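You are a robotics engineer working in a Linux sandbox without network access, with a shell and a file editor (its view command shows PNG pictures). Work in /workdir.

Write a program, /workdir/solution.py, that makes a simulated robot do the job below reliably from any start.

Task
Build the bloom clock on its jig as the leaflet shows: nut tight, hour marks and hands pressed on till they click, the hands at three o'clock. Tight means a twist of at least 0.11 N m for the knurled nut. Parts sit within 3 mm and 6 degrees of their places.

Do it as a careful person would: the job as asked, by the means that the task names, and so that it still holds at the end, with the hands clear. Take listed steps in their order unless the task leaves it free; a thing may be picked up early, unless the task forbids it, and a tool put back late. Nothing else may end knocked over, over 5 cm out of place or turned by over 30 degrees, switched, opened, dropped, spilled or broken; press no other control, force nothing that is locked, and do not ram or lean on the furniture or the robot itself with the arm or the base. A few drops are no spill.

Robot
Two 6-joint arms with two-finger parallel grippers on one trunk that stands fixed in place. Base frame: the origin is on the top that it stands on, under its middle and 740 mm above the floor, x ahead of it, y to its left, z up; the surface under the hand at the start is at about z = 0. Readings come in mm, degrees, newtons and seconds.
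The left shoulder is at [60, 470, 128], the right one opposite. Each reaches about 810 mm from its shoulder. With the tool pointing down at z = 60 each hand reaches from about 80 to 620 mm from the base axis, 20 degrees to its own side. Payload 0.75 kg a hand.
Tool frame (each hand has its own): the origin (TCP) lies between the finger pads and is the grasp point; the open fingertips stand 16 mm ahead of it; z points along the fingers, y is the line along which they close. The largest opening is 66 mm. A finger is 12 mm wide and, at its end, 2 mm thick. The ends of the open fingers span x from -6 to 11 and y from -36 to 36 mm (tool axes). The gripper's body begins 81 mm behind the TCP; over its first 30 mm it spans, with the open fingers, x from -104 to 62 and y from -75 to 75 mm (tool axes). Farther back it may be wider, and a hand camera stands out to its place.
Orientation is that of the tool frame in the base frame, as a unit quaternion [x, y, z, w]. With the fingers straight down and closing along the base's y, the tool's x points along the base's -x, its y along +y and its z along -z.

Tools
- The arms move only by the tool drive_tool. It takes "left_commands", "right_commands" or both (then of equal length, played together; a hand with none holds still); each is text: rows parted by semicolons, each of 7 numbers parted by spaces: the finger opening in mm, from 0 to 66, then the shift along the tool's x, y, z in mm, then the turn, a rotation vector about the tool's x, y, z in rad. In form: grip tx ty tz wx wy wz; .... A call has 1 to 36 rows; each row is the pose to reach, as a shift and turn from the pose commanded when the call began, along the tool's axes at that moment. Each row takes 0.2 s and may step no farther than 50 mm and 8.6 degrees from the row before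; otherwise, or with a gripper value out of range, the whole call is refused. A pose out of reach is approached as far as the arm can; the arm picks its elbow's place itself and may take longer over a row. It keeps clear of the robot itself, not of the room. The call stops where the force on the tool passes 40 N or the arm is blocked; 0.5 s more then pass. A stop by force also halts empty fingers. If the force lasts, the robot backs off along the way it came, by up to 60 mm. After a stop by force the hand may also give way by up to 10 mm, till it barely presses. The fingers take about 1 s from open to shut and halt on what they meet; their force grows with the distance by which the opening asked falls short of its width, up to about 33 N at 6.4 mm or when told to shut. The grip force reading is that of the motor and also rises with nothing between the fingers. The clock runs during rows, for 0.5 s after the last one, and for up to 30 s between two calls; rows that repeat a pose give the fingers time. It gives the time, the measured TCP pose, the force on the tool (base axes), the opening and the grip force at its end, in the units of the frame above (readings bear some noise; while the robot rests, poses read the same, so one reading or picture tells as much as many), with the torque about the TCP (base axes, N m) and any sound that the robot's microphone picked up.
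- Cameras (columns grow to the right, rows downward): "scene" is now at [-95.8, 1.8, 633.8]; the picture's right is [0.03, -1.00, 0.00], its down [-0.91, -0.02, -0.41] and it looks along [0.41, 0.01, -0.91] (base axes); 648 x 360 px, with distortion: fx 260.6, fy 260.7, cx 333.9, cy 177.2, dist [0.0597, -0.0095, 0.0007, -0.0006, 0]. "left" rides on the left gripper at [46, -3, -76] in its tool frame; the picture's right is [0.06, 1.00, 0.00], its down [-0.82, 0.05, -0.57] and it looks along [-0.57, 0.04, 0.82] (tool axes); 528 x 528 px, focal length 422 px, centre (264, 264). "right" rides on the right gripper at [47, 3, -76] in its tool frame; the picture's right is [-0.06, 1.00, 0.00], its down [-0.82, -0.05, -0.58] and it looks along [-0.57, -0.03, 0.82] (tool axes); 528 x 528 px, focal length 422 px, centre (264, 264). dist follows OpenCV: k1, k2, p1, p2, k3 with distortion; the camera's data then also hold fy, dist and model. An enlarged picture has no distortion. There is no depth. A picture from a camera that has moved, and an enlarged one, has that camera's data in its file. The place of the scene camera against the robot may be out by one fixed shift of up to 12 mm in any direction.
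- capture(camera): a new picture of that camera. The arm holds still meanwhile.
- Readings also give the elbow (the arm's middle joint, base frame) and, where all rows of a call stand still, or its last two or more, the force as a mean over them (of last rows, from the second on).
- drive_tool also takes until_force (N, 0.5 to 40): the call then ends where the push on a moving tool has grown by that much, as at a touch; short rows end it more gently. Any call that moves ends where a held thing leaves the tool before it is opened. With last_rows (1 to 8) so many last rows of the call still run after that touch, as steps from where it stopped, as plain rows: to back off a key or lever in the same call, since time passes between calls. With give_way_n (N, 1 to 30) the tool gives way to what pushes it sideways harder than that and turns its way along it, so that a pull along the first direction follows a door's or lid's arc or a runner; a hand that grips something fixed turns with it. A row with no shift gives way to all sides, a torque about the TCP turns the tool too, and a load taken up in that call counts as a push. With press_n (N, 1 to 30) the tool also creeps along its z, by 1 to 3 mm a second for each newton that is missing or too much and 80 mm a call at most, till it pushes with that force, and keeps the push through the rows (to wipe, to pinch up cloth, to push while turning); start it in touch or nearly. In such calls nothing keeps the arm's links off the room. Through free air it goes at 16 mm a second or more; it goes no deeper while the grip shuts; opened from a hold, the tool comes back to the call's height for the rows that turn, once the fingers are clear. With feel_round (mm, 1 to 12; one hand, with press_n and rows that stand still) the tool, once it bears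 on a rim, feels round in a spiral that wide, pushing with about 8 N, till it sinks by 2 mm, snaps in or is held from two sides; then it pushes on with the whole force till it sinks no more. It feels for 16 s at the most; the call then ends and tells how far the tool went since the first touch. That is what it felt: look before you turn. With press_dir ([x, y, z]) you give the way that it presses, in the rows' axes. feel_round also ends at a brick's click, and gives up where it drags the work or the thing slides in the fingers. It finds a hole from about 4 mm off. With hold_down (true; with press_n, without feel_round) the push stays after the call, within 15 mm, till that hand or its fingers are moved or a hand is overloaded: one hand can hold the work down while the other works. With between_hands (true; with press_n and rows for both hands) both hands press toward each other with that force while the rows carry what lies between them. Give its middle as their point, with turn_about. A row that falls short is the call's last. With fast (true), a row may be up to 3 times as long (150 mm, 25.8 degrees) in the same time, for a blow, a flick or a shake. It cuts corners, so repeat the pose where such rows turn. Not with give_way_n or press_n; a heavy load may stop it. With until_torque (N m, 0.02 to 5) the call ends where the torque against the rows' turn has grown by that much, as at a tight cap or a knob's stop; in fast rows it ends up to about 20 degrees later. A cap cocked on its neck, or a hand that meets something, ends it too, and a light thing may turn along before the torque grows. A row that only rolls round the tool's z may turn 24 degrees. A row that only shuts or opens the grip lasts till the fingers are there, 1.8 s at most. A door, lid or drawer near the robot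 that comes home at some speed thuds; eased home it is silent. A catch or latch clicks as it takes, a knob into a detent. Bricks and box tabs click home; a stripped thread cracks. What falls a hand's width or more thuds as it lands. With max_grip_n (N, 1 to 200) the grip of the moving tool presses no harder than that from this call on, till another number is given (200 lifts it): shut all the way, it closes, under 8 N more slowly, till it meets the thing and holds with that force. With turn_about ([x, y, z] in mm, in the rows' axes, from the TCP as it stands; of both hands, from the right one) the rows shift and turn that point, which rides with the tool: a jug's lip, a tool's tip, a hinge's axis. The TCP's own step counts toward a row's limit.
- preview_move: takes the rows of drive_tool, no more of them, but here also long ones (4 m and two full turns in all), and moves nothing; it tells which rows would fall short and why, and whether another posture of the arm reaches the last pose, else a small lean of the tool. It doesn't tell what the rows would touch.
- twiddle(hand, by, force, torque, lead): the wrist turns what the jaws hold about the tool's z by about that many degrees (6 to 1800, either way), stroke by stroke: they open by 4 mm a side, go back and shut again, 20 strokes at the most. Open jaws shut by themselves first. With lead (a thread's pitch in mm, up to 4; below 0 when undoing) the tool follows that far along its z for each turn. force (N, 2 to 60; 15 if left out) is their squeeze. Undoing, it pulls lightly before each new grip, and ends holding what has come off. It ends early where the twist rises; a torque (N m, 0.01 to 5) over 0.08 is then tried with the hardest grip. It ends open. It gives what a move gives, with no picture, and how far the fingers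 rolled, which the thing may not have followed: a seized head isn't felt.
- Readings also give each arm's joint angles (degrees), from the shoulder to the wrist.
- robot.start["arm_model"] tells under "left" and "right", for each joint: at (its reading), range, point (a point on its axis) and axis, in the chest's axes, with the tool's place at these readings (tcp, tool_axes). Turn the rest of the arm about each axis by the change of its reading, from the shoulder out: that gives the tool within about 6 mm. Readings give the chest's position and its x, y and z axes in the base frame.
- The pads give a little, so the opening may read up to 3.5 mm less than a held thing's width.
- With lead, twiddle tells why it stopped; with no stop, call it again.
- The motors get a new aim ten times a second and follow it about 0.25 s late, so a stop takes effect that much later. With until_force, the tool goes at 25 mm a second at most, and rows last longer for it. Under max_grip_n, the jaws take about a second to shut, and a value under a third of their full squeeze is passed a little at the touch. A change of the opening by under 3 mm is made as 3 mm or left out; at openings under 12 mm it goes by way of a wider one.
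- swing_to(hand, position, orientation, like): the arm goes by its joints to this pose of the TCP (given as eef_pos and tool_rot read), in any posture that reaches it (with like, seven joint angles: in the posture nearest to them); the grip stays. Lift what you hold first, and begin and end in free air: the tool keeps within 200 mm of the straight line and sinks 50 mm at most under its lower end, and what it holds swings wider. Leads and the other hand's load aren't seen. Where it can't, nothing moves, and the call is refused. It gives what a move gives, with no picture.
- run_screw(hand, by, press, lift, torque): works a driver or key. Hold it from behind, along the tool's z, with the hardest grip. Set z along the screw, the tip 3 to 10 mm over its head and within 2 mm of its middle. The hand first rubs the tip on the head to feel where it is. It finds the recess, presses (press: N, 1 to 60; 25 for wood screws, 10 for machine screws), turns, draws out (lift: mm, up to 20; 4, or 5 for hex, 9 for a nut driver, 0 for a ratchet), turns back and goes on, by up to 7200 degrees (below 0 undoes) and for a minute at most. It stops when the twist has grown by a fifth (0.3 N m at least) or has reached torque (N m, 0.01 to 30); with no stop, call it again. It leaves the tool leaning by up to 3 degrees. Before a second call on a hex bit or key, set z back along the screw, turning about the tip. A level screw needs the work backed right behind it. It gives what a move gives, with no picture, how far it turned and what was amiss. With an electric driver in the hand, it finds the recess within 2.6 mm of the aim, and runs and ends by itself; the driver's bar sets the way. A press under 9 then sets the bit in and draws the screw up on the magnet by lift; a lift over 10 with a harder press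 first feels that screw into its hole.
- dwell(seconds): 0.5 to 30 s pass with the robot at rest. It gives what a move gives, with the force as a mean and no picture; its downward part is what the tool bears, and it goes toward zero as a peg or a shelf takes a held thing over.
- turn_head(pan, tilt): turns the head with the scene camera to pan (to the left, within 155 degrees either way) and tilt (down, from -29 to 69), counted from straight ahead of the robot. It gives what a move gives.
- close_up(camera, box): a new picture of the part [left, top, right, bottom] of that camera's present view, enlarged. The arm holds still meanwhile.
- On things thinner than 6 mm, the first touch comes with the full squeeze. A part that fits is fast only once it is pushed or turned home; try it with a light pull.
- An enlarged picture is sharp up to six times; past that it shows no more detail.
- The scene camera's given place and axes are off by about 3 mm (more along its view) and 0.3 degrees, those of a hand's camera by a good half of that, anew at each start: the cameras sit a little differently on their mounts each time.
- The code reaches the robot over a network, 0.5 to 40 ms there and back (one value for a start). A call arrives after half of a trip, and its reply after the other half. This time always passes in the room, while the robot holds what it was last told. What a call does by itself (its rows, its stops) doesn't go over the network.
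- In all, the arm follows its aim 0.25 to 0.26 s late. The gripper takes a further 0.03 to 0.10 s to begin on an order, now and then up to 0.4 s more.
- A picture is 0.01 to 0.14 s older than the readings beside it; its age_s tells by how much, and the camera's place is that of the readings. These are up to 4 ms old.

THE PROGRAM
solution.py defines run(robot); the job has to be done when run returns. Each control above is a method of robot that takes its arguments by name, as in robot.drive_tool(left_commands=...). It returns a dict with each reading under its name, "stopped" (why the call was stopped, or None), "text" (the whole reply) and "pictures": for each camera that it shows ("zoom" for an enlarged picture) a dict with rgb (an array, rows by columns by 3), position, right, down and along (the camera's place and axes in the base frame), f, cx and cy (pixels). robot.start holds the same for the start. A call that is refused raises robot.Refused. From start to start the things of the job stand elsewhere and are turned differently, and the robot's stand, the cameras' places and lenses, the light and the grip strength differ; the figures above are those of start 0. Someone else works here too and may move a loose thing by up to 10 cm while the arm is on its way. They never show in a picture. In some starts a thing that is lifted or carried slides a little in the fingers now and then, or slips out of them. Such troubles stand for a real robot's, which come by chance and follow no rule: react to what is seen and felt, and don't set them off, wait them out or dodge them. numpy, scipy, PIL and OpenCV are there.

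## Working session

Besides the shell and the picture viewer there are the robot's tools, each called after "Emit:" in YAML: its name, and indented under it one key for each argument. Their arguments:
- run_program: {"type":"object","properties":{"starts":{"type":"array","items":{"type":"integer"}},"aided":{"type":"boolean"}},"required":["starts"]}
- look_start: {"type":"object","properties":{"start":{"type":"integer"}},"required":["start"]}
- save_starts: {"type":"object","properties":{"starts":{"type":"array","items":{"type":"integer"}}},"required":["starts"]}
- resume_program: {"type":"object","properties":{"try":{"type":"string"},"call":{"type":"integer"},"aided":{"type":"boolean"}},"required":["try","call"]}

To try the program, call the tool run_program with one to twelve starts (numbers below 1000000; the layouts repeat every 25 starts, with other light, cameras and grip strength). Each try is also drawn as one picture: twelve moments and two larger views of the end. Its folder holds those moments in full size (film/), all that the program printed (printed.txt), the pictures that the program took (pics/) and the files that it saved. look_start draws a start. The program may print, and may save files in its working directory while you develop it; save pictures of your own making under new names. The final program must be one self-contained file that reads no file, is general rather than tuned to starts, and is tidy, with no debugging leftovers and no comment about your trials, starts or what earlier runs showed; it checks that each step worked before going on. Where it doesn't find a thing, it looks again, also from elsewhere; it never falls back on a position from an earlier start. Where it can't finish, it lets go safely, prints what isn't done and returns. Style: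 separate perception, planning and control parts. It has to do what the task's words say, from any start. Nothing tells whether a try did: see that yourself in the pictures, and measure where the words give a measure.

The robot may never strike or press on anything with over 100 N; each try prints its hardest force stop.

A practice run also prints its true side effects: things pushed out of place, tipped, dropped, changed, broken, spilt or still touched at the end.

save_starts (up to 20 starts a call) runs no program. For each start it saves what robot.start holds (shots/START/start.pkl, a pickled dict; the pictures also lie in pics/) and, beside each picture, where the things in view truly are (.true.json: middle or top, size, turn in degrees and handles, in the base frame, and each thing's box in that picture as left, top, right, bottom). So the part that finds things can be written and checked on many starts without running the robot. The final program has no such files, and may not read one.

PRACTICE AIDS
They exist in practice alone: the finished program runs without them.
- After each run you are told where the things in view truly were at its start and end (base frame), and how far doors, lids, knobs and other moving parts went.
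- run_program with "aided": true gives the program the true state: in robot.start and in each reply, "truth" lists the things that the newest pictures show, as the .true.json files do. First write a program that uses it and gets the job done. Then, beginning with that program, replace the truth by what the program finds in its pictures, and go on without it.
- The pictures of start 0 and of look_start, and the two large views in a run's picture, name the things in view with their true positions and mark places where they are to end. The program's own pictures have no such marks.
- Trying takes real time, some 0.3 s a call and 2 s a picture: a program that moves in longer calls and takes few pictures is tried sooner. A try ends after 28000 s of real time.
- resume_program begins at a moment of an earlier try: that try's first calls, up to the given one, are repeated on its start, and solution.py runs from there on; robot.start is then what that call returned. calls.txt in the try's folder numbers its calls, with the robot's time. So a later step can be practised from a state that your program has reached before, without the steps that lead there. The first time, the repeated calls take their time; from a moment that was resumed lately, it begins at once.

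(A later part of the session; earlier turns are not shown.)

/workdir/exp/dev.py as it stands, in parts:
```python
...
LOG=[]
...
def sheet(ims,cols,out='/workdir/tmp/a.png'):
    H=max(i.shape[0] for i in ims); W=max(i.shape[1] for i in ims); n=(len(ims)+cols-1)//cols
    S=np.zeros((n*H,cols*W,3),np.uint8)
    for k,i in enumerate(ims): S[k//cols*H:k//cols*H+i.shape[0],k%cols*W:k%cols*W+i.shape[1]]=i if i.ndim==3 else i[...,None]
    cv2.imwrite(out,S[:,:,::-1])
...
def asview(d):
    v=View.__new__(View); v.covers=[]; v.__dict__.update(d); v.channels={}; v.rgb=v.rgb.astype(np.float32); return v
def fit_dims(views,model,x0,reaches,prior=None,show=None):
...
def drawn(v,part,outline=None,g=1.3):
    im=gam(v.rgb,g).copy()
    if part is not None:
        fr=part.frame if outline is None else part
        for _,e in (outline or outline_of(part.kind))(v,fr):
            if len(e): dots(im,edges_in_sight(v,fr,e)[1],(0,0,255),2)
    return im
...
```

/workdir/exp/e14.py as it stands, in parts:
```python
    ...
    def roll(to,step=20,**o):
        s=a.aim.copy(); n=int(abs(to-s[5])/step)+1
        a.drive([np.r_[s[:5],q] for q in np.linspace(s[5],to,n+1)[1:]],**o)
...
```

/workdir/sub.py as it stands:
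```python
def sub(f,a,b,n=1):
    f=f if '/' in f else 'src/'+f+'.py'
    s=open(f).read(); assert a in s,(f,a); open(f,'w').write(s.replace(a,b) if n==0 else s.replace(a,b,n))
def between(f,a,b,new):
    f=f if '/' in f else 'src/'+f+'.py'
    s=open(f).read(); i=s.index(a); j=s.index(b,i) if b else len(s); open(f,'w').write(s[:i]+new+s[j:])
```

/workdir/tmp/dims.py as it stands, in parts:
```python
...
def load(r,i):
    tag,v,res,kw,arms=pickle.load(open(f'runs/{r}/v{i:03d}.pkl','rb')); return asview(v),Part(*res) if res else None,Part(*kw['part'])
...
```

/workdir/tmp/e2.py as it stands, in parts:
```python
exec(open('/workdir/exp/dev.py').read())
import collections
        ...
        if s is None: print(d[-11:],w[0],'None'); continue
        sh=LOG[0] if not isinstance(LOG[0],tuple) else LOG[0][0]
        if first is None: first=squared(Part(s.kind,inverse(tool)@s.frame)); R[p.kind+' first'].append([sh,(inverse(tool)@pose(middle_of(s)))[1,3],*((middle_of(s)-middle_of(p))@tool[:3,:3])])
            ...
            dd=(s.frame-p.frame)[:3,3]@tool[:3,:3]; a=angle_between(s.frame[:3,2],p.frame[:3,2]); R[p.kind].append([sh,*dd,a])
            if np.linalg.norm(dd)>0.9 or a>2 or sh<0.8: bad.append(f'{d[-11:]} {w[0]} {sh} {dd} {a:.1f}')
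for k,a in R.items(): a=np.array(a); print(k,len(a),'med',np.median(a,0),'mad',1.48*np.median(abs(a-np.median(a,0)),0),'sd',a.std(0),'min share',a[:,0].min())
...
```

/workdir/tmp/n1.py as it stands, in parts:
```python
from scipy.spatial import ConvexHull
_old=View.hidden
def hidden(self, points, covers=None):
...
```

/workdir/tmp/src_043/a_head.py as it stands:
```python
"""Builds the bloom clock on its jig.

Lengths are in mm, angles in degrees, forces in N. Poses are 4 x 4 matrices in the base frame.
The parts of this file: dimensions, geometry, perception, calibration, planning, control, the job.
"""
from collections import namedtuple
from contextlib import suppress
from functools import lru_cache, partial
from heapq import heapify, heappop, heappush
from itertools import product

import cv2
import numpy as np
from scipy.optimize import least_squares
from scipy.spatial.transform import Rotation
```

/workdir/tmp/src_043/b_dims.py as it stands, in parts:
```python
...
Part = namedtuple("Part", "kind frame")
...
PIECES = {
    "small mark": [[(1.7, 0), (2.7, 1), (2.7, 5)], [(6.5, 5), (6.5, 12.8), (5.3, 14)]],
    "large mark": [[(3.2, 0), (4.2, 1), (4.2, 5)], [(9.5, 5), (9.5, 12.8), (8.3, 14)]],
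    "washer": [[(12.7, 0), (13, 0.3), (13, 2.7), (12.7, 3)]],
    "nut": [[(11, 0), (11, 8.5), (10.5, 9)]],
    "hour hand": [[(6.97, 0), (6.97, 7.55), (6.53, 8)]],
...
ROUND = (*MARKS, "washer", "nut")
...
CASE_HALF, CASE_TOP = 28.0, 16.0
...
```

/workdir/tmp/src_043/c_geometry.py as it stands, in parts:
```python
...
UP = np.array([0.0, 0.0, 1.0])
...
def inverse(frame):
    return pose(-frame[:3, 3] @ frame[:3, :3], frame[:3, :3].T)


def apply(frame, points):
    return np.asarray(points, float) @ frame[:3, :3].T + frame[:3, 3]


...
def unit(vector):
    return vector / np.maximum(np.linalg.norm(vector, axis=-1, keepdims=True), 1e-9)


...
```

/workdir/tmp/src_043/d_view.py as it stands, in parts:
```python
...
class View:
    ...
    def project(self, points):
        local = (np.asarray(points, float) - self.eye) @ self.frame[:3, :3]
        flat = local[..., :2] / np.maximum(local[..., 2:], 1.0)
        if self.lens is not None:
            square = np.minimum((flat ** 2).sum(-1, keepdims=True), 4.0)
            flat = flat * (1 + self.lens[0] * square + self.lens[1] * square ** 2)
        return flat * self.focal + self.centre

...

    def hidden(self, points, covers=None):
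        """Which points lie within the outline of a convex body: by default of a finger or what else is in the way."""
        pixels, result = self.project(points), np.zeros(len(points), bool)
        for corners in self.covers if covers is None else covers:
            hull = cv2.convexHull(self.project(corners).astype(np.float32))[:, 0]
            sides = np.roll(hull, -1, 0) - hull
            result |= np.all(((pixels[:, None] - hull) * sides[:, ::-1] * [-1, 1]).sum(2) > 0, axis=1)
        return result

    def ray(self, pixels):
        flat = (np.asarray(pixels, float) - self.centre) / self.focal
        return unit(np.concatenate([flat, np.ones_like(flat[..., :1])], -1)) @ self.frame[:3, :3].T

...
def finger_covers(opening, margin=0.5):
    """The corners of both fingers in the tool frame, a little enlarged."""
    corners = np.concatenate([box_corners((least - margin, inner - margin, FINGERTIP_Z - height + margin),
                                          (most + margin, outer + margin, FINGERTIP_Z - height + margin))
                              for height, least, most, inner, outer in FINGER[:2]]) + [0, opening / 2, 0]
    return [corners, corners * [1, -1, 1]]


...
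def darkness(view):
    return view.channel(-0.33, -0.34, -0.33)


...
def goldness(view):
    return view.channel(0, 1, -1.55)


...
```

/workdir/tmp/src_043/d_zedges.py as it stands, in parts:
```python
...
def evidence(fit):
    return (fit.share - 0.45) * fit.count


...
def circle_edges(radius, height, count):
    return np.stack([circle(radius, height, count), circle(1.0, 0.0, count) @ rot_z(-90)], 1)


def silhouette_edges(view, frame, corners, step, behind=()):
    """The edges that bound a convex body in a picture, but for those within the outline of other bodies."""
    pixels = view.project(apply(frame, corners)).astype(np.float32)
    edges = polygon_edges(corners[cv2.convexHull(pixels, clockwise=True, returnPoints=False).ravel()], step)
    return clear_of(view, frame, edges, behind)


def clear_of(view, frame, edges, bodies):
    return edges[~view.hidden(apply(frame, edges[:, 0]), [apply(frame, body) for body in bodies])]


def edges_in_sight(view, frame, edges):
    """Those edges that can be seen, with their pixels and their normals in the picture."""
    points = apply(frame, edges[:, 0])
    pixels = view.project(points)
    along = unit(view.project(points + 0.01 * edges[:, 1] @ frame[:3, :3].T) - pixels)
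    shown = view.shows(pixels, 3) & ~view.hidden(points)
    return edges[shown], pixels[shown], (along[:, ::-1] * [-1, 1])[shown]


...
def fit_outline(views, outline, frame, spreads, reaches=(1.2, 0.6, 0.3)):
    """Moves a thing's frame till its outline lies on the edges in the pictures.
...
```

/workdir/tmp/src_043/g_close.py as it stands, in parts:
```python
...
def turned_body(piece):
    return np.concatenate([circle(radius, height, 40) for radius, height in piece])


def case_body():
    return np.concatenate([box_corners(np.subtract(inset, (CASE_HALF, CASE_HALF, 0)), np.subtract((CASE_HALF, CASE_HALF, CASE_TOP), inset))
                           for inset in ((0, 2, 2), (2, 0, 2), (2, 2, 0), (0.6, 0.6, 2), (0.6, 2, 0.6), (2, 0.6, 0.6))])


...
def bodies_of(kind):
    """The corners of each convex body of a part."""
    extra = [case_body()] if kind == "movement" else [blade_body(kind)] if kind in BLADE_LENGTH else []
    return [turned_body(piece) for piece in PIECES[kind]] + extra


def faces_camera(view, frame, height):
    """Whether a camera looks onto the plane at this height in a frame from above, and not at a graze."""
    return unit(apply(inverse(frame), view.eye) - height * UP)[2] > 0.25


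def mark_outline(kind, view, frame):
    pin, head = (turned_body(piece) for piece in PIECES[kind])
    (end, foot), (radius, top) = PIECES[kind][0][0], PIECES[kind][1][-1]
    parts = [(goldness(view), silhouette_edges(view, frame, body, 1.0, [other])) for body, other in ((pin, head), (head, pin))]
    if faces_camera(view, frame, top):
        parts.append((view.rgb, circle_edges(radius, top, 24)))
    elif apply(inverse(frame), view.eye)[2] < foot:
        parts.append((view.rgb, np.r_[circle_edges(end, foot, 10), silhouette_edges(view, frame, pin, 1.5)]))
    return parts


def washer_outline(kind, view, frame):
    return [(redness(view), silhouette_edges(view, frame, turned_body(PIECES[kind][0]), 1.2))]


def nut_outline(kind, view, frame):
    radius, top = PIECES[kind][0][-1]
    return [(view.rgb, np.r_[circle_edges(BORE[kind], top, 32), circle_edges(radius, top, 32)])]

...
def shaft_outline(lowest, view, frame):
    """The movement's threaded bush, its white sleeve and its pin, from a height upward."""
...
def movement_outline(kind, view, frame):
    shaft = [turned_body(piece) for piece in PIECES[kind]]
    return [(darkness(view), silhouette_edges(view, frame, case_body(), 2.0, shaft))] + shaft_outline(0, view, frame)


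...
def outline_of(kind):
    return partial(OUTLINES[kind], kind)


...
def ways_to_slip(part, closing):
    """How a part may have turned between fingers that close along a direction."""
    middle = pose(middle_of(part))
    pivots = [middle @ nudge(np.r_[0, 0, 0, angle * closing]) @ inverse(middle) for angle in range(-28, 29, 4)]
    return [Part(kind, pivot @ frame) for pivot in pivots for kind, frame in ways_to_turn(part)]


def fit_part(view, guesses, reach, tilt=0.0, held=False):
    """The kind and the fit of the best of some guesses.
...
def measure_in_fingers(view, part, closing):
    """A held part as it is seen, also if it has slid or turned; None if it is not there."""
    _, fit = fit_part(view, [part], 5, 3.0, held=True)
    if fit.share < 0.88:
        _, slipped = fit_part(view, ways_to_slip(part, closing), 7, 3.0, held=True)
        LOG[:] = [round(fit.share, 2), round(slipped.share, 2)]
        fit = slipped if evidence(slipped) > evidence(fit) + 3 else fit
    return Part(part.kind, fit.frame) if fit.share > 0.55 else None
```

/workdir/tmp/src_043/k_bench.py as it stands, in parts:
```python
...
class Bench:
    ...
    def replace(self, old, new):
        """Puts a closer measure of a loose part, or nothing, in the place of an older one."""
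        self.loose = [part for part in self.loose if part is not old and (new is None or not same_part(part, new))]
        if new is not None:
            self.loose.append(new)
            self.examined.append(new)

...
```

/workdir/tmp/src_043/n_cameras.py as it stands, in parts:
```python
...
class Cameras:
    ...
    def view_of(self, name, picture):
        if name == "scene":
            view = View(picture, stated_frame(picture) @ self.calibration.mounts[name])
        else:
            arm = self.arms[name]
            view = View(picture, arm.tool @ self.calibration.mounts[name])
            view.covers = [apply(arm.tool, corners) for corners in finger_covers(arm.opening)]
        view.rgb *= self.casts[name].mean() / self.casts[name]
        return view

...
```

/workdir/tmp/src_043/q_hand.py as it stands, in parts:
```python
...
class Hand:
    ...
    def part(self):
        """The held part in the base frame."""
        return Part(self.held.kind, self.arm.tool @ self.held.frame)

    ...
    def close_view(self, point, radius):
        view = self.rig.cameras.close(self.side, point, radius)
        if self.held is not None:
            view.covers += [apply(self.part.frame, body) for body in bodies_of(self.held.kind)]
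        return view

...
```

View /workdir/tmp/a.png

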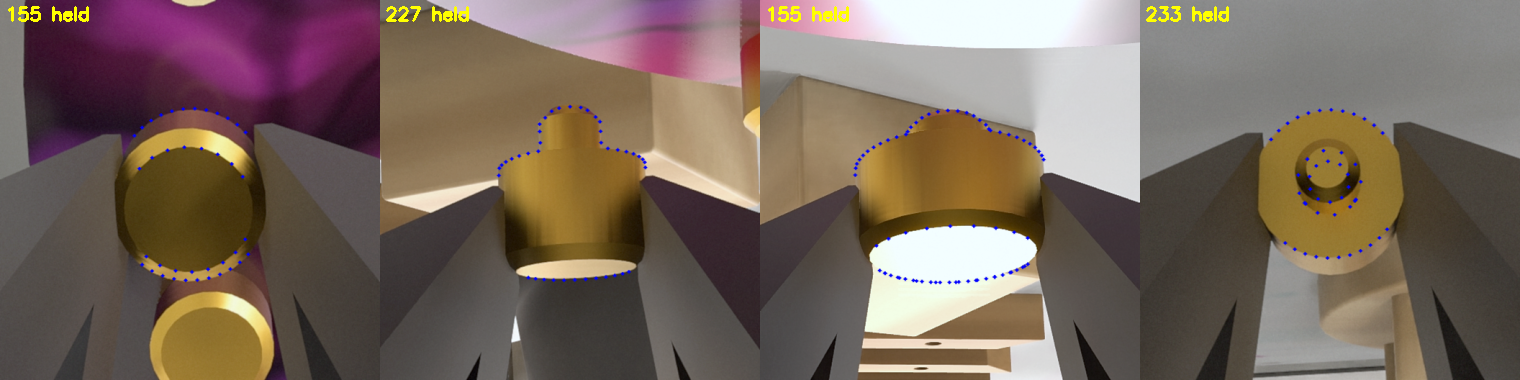

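```bash
cd /workdir; cat > tmp/ed.py <<'E'
from sub import *
sub('src/a_head.py','from scipy.spatial.transform import Rotation','from scipy.spatial import ConvexHull\nfrom scipy.spatial.transform import Rotation')
between('src/d_view.py','    def hidden(self, points, covers=None):','    def ray(self','''    def cover(self, corners):
        """Notes a convex body that is in the way, such as a finger."""
        self.covers.append(ConvexHull(corners).equations)

    def hidden(self, points):
        result = np.zeros(len(points), bool)
        for planes in self.covers:
            rates = (points - self.eye) @ planes[:, :3].T
            cuts = -(planes @ np.r_[self.eye, 1]) / np.where(rates == 0, 1e-9, rates)
            result |= np.where(rates < 0, cuts, 0).max(1) < np.where(rates < 0, 1, cuts).min(1)
        return result

    def overlaps(self, points, corners):
        """Which points show within the outline of a convex body, before or behind it."""
        hull = cv2.convexHull(self.project(corners).astype(np.float32))[:, 0]
        sides = np.roll(hull, -1, 0) - hull
        return np.all(((self.project(points)[:, None] - hull) * sides[:, ::-1] * [-1, 1]).sum(2) > 0, axis=1)

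''')
between('src/d_zedges.py','    return clear_of(view, frame, edges, behind)','def edges_in_sight','''    for body in behind:
        edges = edges[~view.overlaps(apply(frame, edges[:, 0]), apply(frame, body))]
    return edges


''')
sub('src/n_cameras.py','''            view.covers = [apply(arm.tool, corners) for corners in finger_covers(arm.opening)]
''','''            for corners in finger_covers(arm.opening):
                view.cover(apply(arm.tool, corners))
''')
sub('src/q_hand.py','''        if self.held is not None:
            view.covers += [apply(self.part.frame, body) for body in bodies_of(self.held.kind)]
''','''        for body in bodies_of(self.held.kind) if self.held is not None else ():
            view.cover(apply(self.part.frame, body))
''')
between('src/g_close.py','def faces_camera','def washer_outline','''def mark_outline(kind, view, frame):
    """What is seen at a graze mirrors its surroundings, so the edges of such faces are left out."""
    pin, head = (turned_body(piece) for piece in PIECES[kind])
    end, (_, bevel, top), eye = PIECES[kind][0][0], PIECES[kind][1], apply(inverse(frame), view.eye)

    def facing(edges, rise):
        return (unit(eye - edges[:, 0]) * unit(unit(edges[:, 0] * [1, 1, 0]) + rise * UP)).sum(1)

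    stem, rim = (silhouette_edges(view, frame, body, 1.0, [other]) for body, other in ((pin, head), (head, pin)))
    if unit(eye - top[1] * UP)[2] > 0.06:
        upper, lower = circle_edges(*top, 40), circle_edges(*bevel, 32)
        creases = np.r_[upper[np.abs(facing(upper, 1) - 0.25) > 0.25], lower[facing(lower, 0) > 0.2]]
        return [(goldness(view), np.r_[stem, rim[rim[:, 0, 2] < bevel[1] - 0.1]]), (view.rgb, creases)]
    creases = [(view.rgb, np.r_[circle_edges(*end, 10), silhouette_edges(view, frame, pin, 1.5)])] if eye[2] < 0 else []
    return [(goldness(view), np.r_[stem, rim]), *creases]


''')
sub('src/g_close.py','''    shaft = [turned_body(piece) for piece in PIECES[kind]]
    return [(darkness(view), silhouette_edges(view, frame, case_body(), 2.0, shaft))] + shaft_outline(0, view, frame)
''','''    """A side of the case that is seen at a graze does not look dark, and is taken to be hidden."""
    shaft, case, eye = [turned_body(piece) for piece in PIECES[kind]], case_body(), apply(inverse(frame), view.eye)
    grazed = (np.abs(eye[:2]) - CASE_HALF < 0.12 * np.linalg.norm(eye)) & (case[:, :2] * eye[:2] > 0) & (np.abs(eye[:2]) > CASE_HALF)
    case[:, :2] -= 0.12 * (CASE_TOP - case[:, 2:]) * grazed * np.sign(eye[:2])
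    return [(darkness(view), silhouette_edges(view, frame, case, 2.0, shaft))] + shaft_outline(0, view, frame)
''')
between('src/g_close.py','''    _, fit = fit_part(view, [part], 5, 3.0, held=True)''','    return Part(part.kind, fit.frame) if fit.share > 0.55','''    fit = fit_outline([view], outline_of(part.kind), part.frame, (2, 2, 2, 3, 3, 3 * (part.kind not in ROUND)))
    shares = [round(fit.share, 2)]
    for guesses in ([part], ways_to_slip(part, closing)):
        if fit.share < 0.88:
            _, slipped = fit_part(view, guesses, 7, 3.0, held=True)
            shares.append(round(slipped.share, 2))
            fit = slipped if slipped.share > fit.share + 0.05 and evidence(slipped) > evidence(fit) + 3 else fit
    LOG[:] = shares
''')
E
PYTHONPATH=tmp python3 tmp/ed.py || python3 tmp/ed.py
python3 - <<'E'
import re
s=open('/workdir/exp/dev.py').read()
s=s.replace("v.rgb=v.rgb.astype(np.float32); return v","v.rgb=v.rgb.astype(np.float32); v.covers=[c if c.shape[1]==4 else ConvexHull(c).equations for c in v.covers]; return v")
open('/workdir/exp/dev.py','w').write(s)
E
grep -n "hidden\|covers\|faces_camera\|clear_of" src/*.py | cut -c1-150
sed -i 's/sh=LOG\[0\] if not isinstance(LOG\[0\],tuple) else LOG\[0\]\[0\]/sh=max(LOG)/; s/{w\[0\]} {sh} {dd}/{w[0]} {LOG} {dd}/' tmp/e2.py
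(python3 tmp/e2.py "held m" > tmp/o1.txt 2>&1 &  python3 tmp/e2.py mark > tmp/o2.txt 2>&1; wait); cat tmp/o1.txt; echo; cat tmp/o2.txt
```

```text
src/d_view.py:23:        self.covers = []
src/d_view.py:50:        self.covers.append(ConvexHull(corners).equations)
src/d_view.py:52:    def hidden(self, points):
src/d_view.py:54:        for planes in self.covers:
src/d_view.py:102:def finger_covers(opening, margin=0.5):
src/d_zedges.py:49:    shown = view.shows(pixels, 3) & ~view.hidden(points)
src/e_face.py:51:        strengths.append(strength if view.shows(view.project(rim), 2).all() and not view.hidden(rim).any() else 0.0)
src/g_close.py:71:    """A side of the case that is seen at a graze does not look dark, and is taken to be hidden."""
src/l_plan.py:145:        hidden = not in_sight(solids, eye, middle_of(old) + 3 * UP, 0) or not in_sight(solids, eye + [0, 0, -40], middle_of(old), 0)
src/l_plan.py:146:        if near and bench.is_examined(old) or hidden:
src/n_cameras.py:21:            for corners in finger_covers(arm.opening):
src/p_rig.py:64:        """Looks over the bench anew; parts that were seen closely, or that are hidden now, are kept in mind."""
src/p_rig.py:104:            view.covers = []
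movement first 16 med [ 0.91 -0.    0.22 -0.09  0.04] mad [0.04 0.09 0.3  0.15 0.3 ] sd [0.09 0.15 0.76 0.18 1.07] min share 0.63
movement 20 med [ 0.9  -0.   -0.03  0.08  0.15] mad [0.04 0.03 0.07 0.11 0.09] sd [0.08 0.43 0.2  2.15 1.14] min share 0.6
minute hand first 13 med [ 0.97 -0.05 -0.14  0.13  0.52] mad [0.01 0.04 0.25 0.18 0.23] sd [0.03 0.09 0.26 0.43 0.3 ] min share 0.88
minute hand 13 med [ 0.98 -0.03  0.    0.07  0.31] mad [0.03 0.13 0.05 0.29 0.21] sd [0.04 0.15 0.05 0.42 0.75] min share 0.87
/038_start0 244 [0.88, 0.88, 0.93] [ 0.45  0.08 -1.33] 3.1
/038_start5 9 [0.72, 0.68, 0.87] [-1.19 -0.84  7.92] 4.2
/038_start5 10 [0.54, 0.52, 0.6] [-0.5 -0.4  1.1] 0.5
043_start12 7 [0.92] [-0.21 -0.13  1.01] 0.2
043_start13 7 [0.5, 0.51, 0.82] [-1.2   0.02  4.98] 2.7
043_start13 8 [0.65, 0.64, 0.87] [-1.21  0.02  4.92] 2.8
/043_start2 7 [0.78, 0.77, 0.78] [ 0.02  0.02 -0.01] 0.1

large mark first 67 med [1.   0.   0.04 0.03 0.1 ] mad [0.   0.06 0.19 0.24 0.37] sd [0.01 0.06 0.23 0.23 0.38] min share 0.92
large mark 71 med [ 1.   -0.01 -0.    0.02  0.1 ] mad [0.   0.03 0.02 0.06 0.07] sd [0.02 0.07 0.03 0.45 0.1 ] min share 0.91
small mark first 131 med [ 1.   -0.01  0.13 -0.05 -0.15] mad [0.   0.06 0.22 0.25 0.26] sd [0.02 0.06 0.27 0.22 0.4 ] min share 0.9
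small mark 147 med [ 0.99  0.    0.   -0.    0.14] mad [0.01 0.04 0.03 0.07 0.12] sd [0.02 0.09 0.06 0.25 0.28] min share 0.91
/038_start0 166 [1.0] [-0.    0.08  1.42] 0.4
/038_start1 118 [1.0] [ 0.39 -0.    1.08] 0.0
/038_start5 116 [1.0] [-0.04  0.    2.45] 0.0
/038_start5 177 [1.0] [-0.07 -0.03  1.15] 0.2
/038_start5 214 [0.96] [-0.13 -0.02  1.92] 0.3
/038_start6 75 [0.93] [-0.06  0.01  2.67] 0.1
043_start12 223 [0.98] [ 0.09 -0.04  1.18] 0.3Traceback (most recent call last):
  File "/workdir/tmp/ed.py", line 1, in <module>
    from sub import *
ModuleNotFoundError: No module named 'sub'
```

```bash
cd /workdir; cat > tmp/e1.py <<'E'
exec(open('/workdir/exp/dev.py').read())
ims=[]
for r,i in (('038_start5',8),('038_start5',9),('038_start5',10),('043_start13',7),('043_start2',7),('043_start0',7)):
    tag,v,res,kw,arms=pickle.load(open(f'/workdir/runs/{r}/v{i:03d}.pkl','rb')); v=asview(v); p=Part(*kw['part'])
    s=measure_in_fingers(v,p,arms['right'][0][:3,1]); print(LOG, None if s is None else (s.frame-p.frame)[:3,3]); ims.append(drawn(v,s or p))
sheet(ims,3)
E
python3 tmp/e1.py; head -14 runs/038_start5/trace.txt | tail -n 9 | cut -c1-170
```

```text
  3 t=135 hover movement [ 209.61 -222.87   -0.  ] tilt 0.0 [(0.98, 'mo', 0)] d=[-0.2  0.2  0. ] [ 0.    0.   -0.04] lean=0.23 pitch=0.0
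  4 t=138 settle ok=1.0 secs=1.1 miss=[-0.16  0.26  0.  ]
  5 t=139 gripped opening=6.2 off=[ 0.07  0.15 -0.09]
  6 t=141 held movement [ 208.65 -222.09   23.41] tilt 5.4 [0.48, 0.57] d=[-1.06 -0.12 -4.46] [ 5.23 -0.05  0.7 ]
  7 t=148 held NONE movement [326.59 -65.15  61.01] [0.54, 0.55]
  8 t=148 TROUBLE why=the movement has slipped
  9 t=153 held movement [327.19 -65.67 103.2 ] tilt 1.6 [0.67, 0.58] d=[ 0.07 -0.74 -1.78] [-1.22 -0.65  0.04]
 10 t=159 held movement [316.85 -41.37  59.92] tilt 1.1 [0.64, 0.53] d=[-0.78  1.47 -2.04] [ 0.49  1.11 -0.03]
 11 t=168 settle ok=1.0 secs=4.5 miss=[-0.45 -0.77 -5.85]Traceback (most recent call last):
  File "/workdir/tmp/e1.py", line 4, in <module>
    tag,v,res,kw,arms=pickle.load(open(f'/workdir/runs/{r}/v{i:03d}.pkl','rb')); v=asview(v); p=Part(*kw['part'])
                                  ~~~~^^^^^^^^^^^^^^^^^^^^^^^^^^^^^^^^^^^^^^^^
FileNotFoundError: [Errno 2] No such file or directory: '/workdir/runs/038_start5/v008.pkl'
```

View /workdir/tmp/a.png

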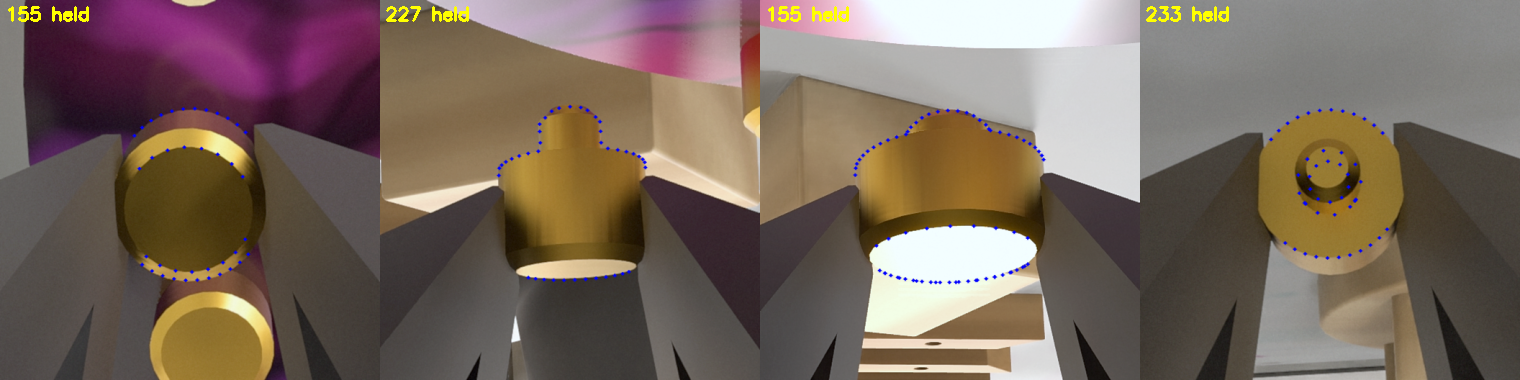

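```bash
cd /workdir; sed -i "s/('038_start5',8),('038_start5',9)/('038_start5',6),('038_start5',7)/" tmp/e1.py; python3 tmp/e1.py
```

```text
[0.16, 0.46, 0.63] [-1.23 -0.6  -4.22]
[0.94] [-0.3  -1.26 -7.91]
[0.8, 0.7, 0.78] [ 0.4  -0.22 -6.11]
[0.47, 0.6, 0.56] [-0.2   0.92 -2.09]
[0.78, 0.79, 0.79] [-0.04 -0.03  0.05]
[0.91] [ 0.07 -0.18  0.14]
```

View /workdir/tmp/a.png

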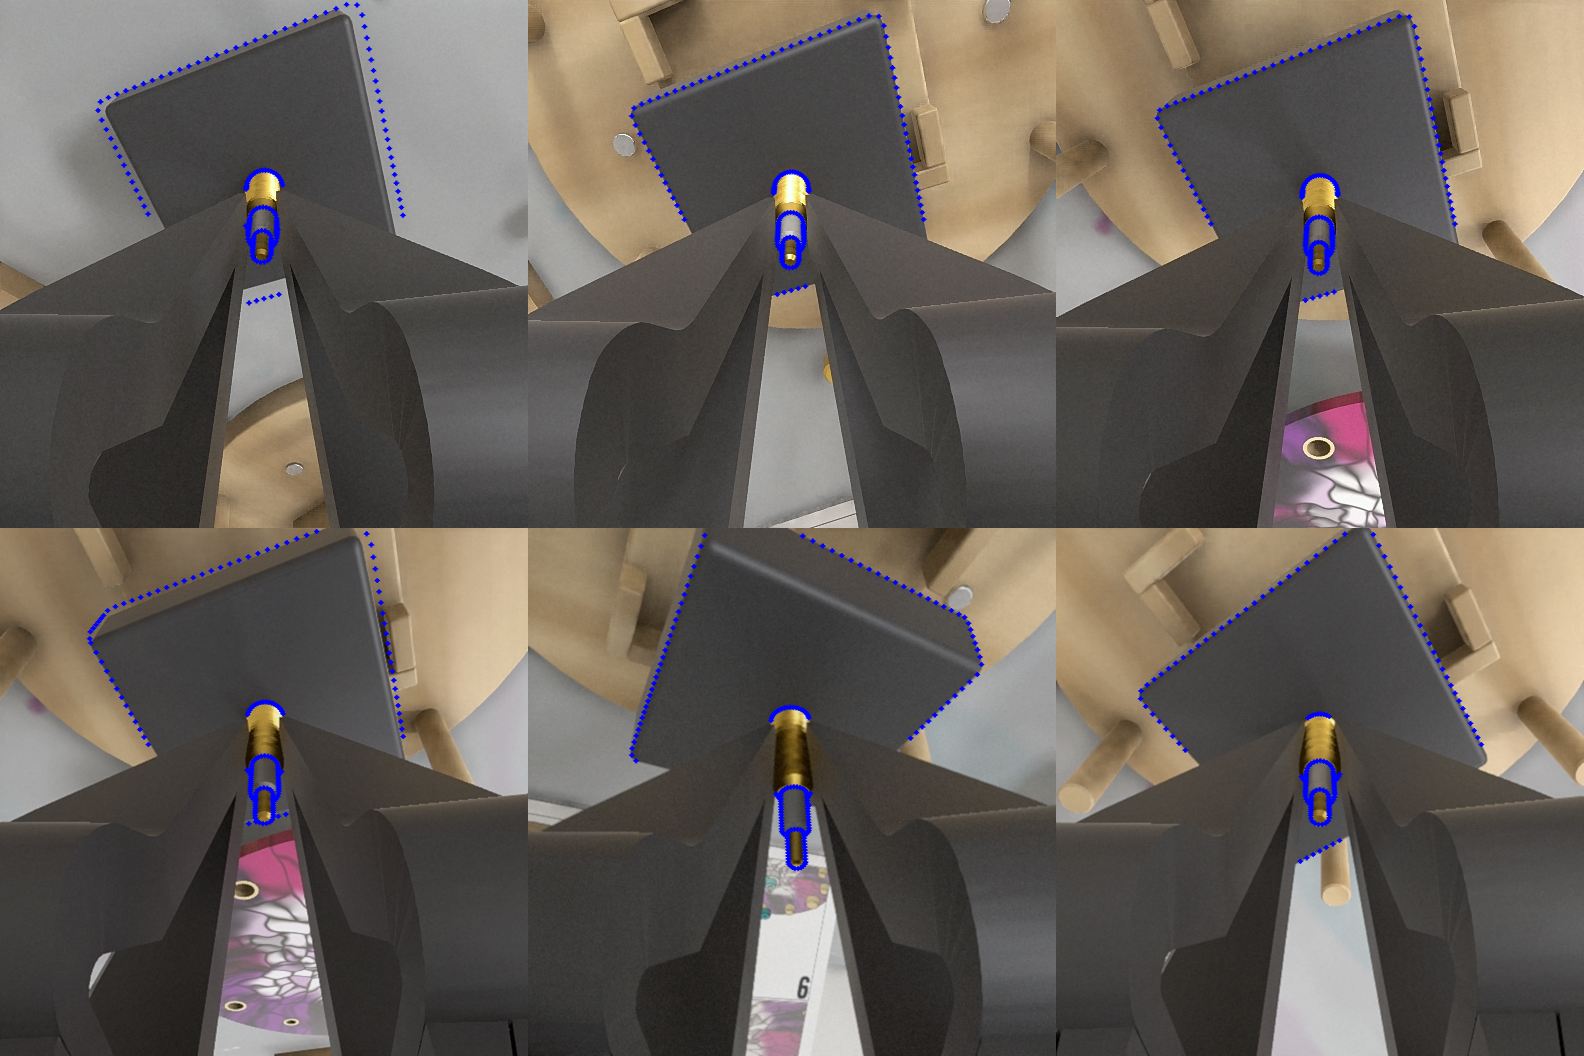

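```bash
cd /workdir; cat src/e_face.py | sed -n 40,99p; cat sub.py
```

```text
    image, pixels, strengths = ring_image(view), [], []
    per_mm = 4.0
    if view.scale(face[:3, 3]) > 1.5 * per_mm:
        per_mm = view.scale(face[:3, 3]) / 1.4
    for hour in hours:
        kernel = ring_kernel(*RING_RADII[HOUR_SIZE[hour]], 1.3, per_mm)
        hole = face @ pose(HOUR_HOLES[hour])
        patch = view.flatten(image, hole, len(kernel) // 2 / per_mm + reach, per_mm)
        place, strength = peak(cv2.matchTemplate(patch, kernel, cv2.TM_CCORR))
        pixels.append(view.project(apply(hole, [*place / per_mm, 0])))
        rim = apply(hole, circle(RING_RADII[HOUR_SIZE[hour]][1] + 0.5, 0, 8) + [*place / per_mm, 0])
        strengths.append(strength if view.shows(view.project(rim), 2).all() and not view.hidden(rim).any() else 0.0)
    return np.array(pixels), np.array(strengths)


def fit_face(view, face, least=6, reaches=(5, 2, 1)):
    """The face's pose from its hour rings, given a guess within a few mm; None if too few show."""
    hours = np.arange(12)
    for reach in reaches:
        pixels, strengths = find_rings(view, face, hours, reach)
        clear = strengths > max(10.0, 0.55 * np.sort(strengths)[-4])
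        if clear.sum() < least:
            return None
        scale = view.scale(face[:3, 3])

        def misses(change):
            return (view.project(apply(face @ nudge(change), HOUR_HOLES[clear])) - pixels[clear]).ravel() / scale

        fit = least_squares(misses, np.zeros(6), loss="cauchy", f_scale=0.08 * reach ** 1.5)
        face = face @ nudge(fit.x)
    return face if (np.hypot(*fit.fun.reshape(-1, 2).T) < 0.3).sum() >= least else None


def locate_hole(view, face, hour):
    """Where an hour's hole is: the likeliest point on the line of sight to its ring."""
    (pixel,), (strength,) = find_rings(view, face, [hour], 4)
    if strength < 10:
        raise Trouble("an hour's hole is not to be seen")
    ray = view.ray(pixel)
    weighted = ray * [1, 1, 4]
    return view.eye + ray * ((apply(face, HOUR_HOLES[hour]) - view.eye) @ weighted) / (ray @ weighted)


def face_upright(view, face):
    """Turns the face's frame by quarters till its x points to twelve, by the pink in the painting."""
    angles = -3.0 * (np.arange(120) - 2)
    points = np.array([[rot_z(angle)[:, 0] * radius for angle in angles] for radius in (62, 65, 83, 86)])
    pink = view.sample(view.channel(1, 0, -1), view.project(apply(face, points))).mean(0).reshape(24, 5).mean(1)
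    likeness = [np.corrcoef(np.roll(pink, -6 * quarter), PINKNESS)[0, 1] for quarter in range(4)]
    return face @ pose(rotation=rot_z(-90 * int(np.argmax(likeness)))) if max(likeness) > 0.5 else None


def spot_face(view, around, reach):
    """The middle of the face's ring of purple paint, to about a centimetre."""
    middle, per_mm = pose(around), 0.5
    red, green, blue = np.moveaxis(view.flatten(view.rgb, middle, reach + FACE_RADIUS, per_mm), -1, 0)
    paint = ((red > 1.3 * green + 3) & (blue > 1.15 * green + 2)).astype(np.float32)
    place, score = peak(cv2.filter2D(paint, -1, ring_kernel(55, FACE_RADIUS, 15, per_mm)))
    return apply(middle, [*place / per_mm, 0]) if score > 0.2 else None

def sub(f,a,b,n=1):
    f=f if '/' in f else 'src/'+f+'.py'
    s=open(f).read(); assert a in s,(f,a); open(f,'w').write(s.replace(a,b) if n==0 else s.replace(a,b,n))
def between(f,a,b,new):
    f=f if '/' in f else 'src/'+f+'.py'
    s=open(f).read(); i=s.index(a); j=s.index(b,i) if b else len(s); open(f,'w').write(s[:i]+new+s[j:])
```

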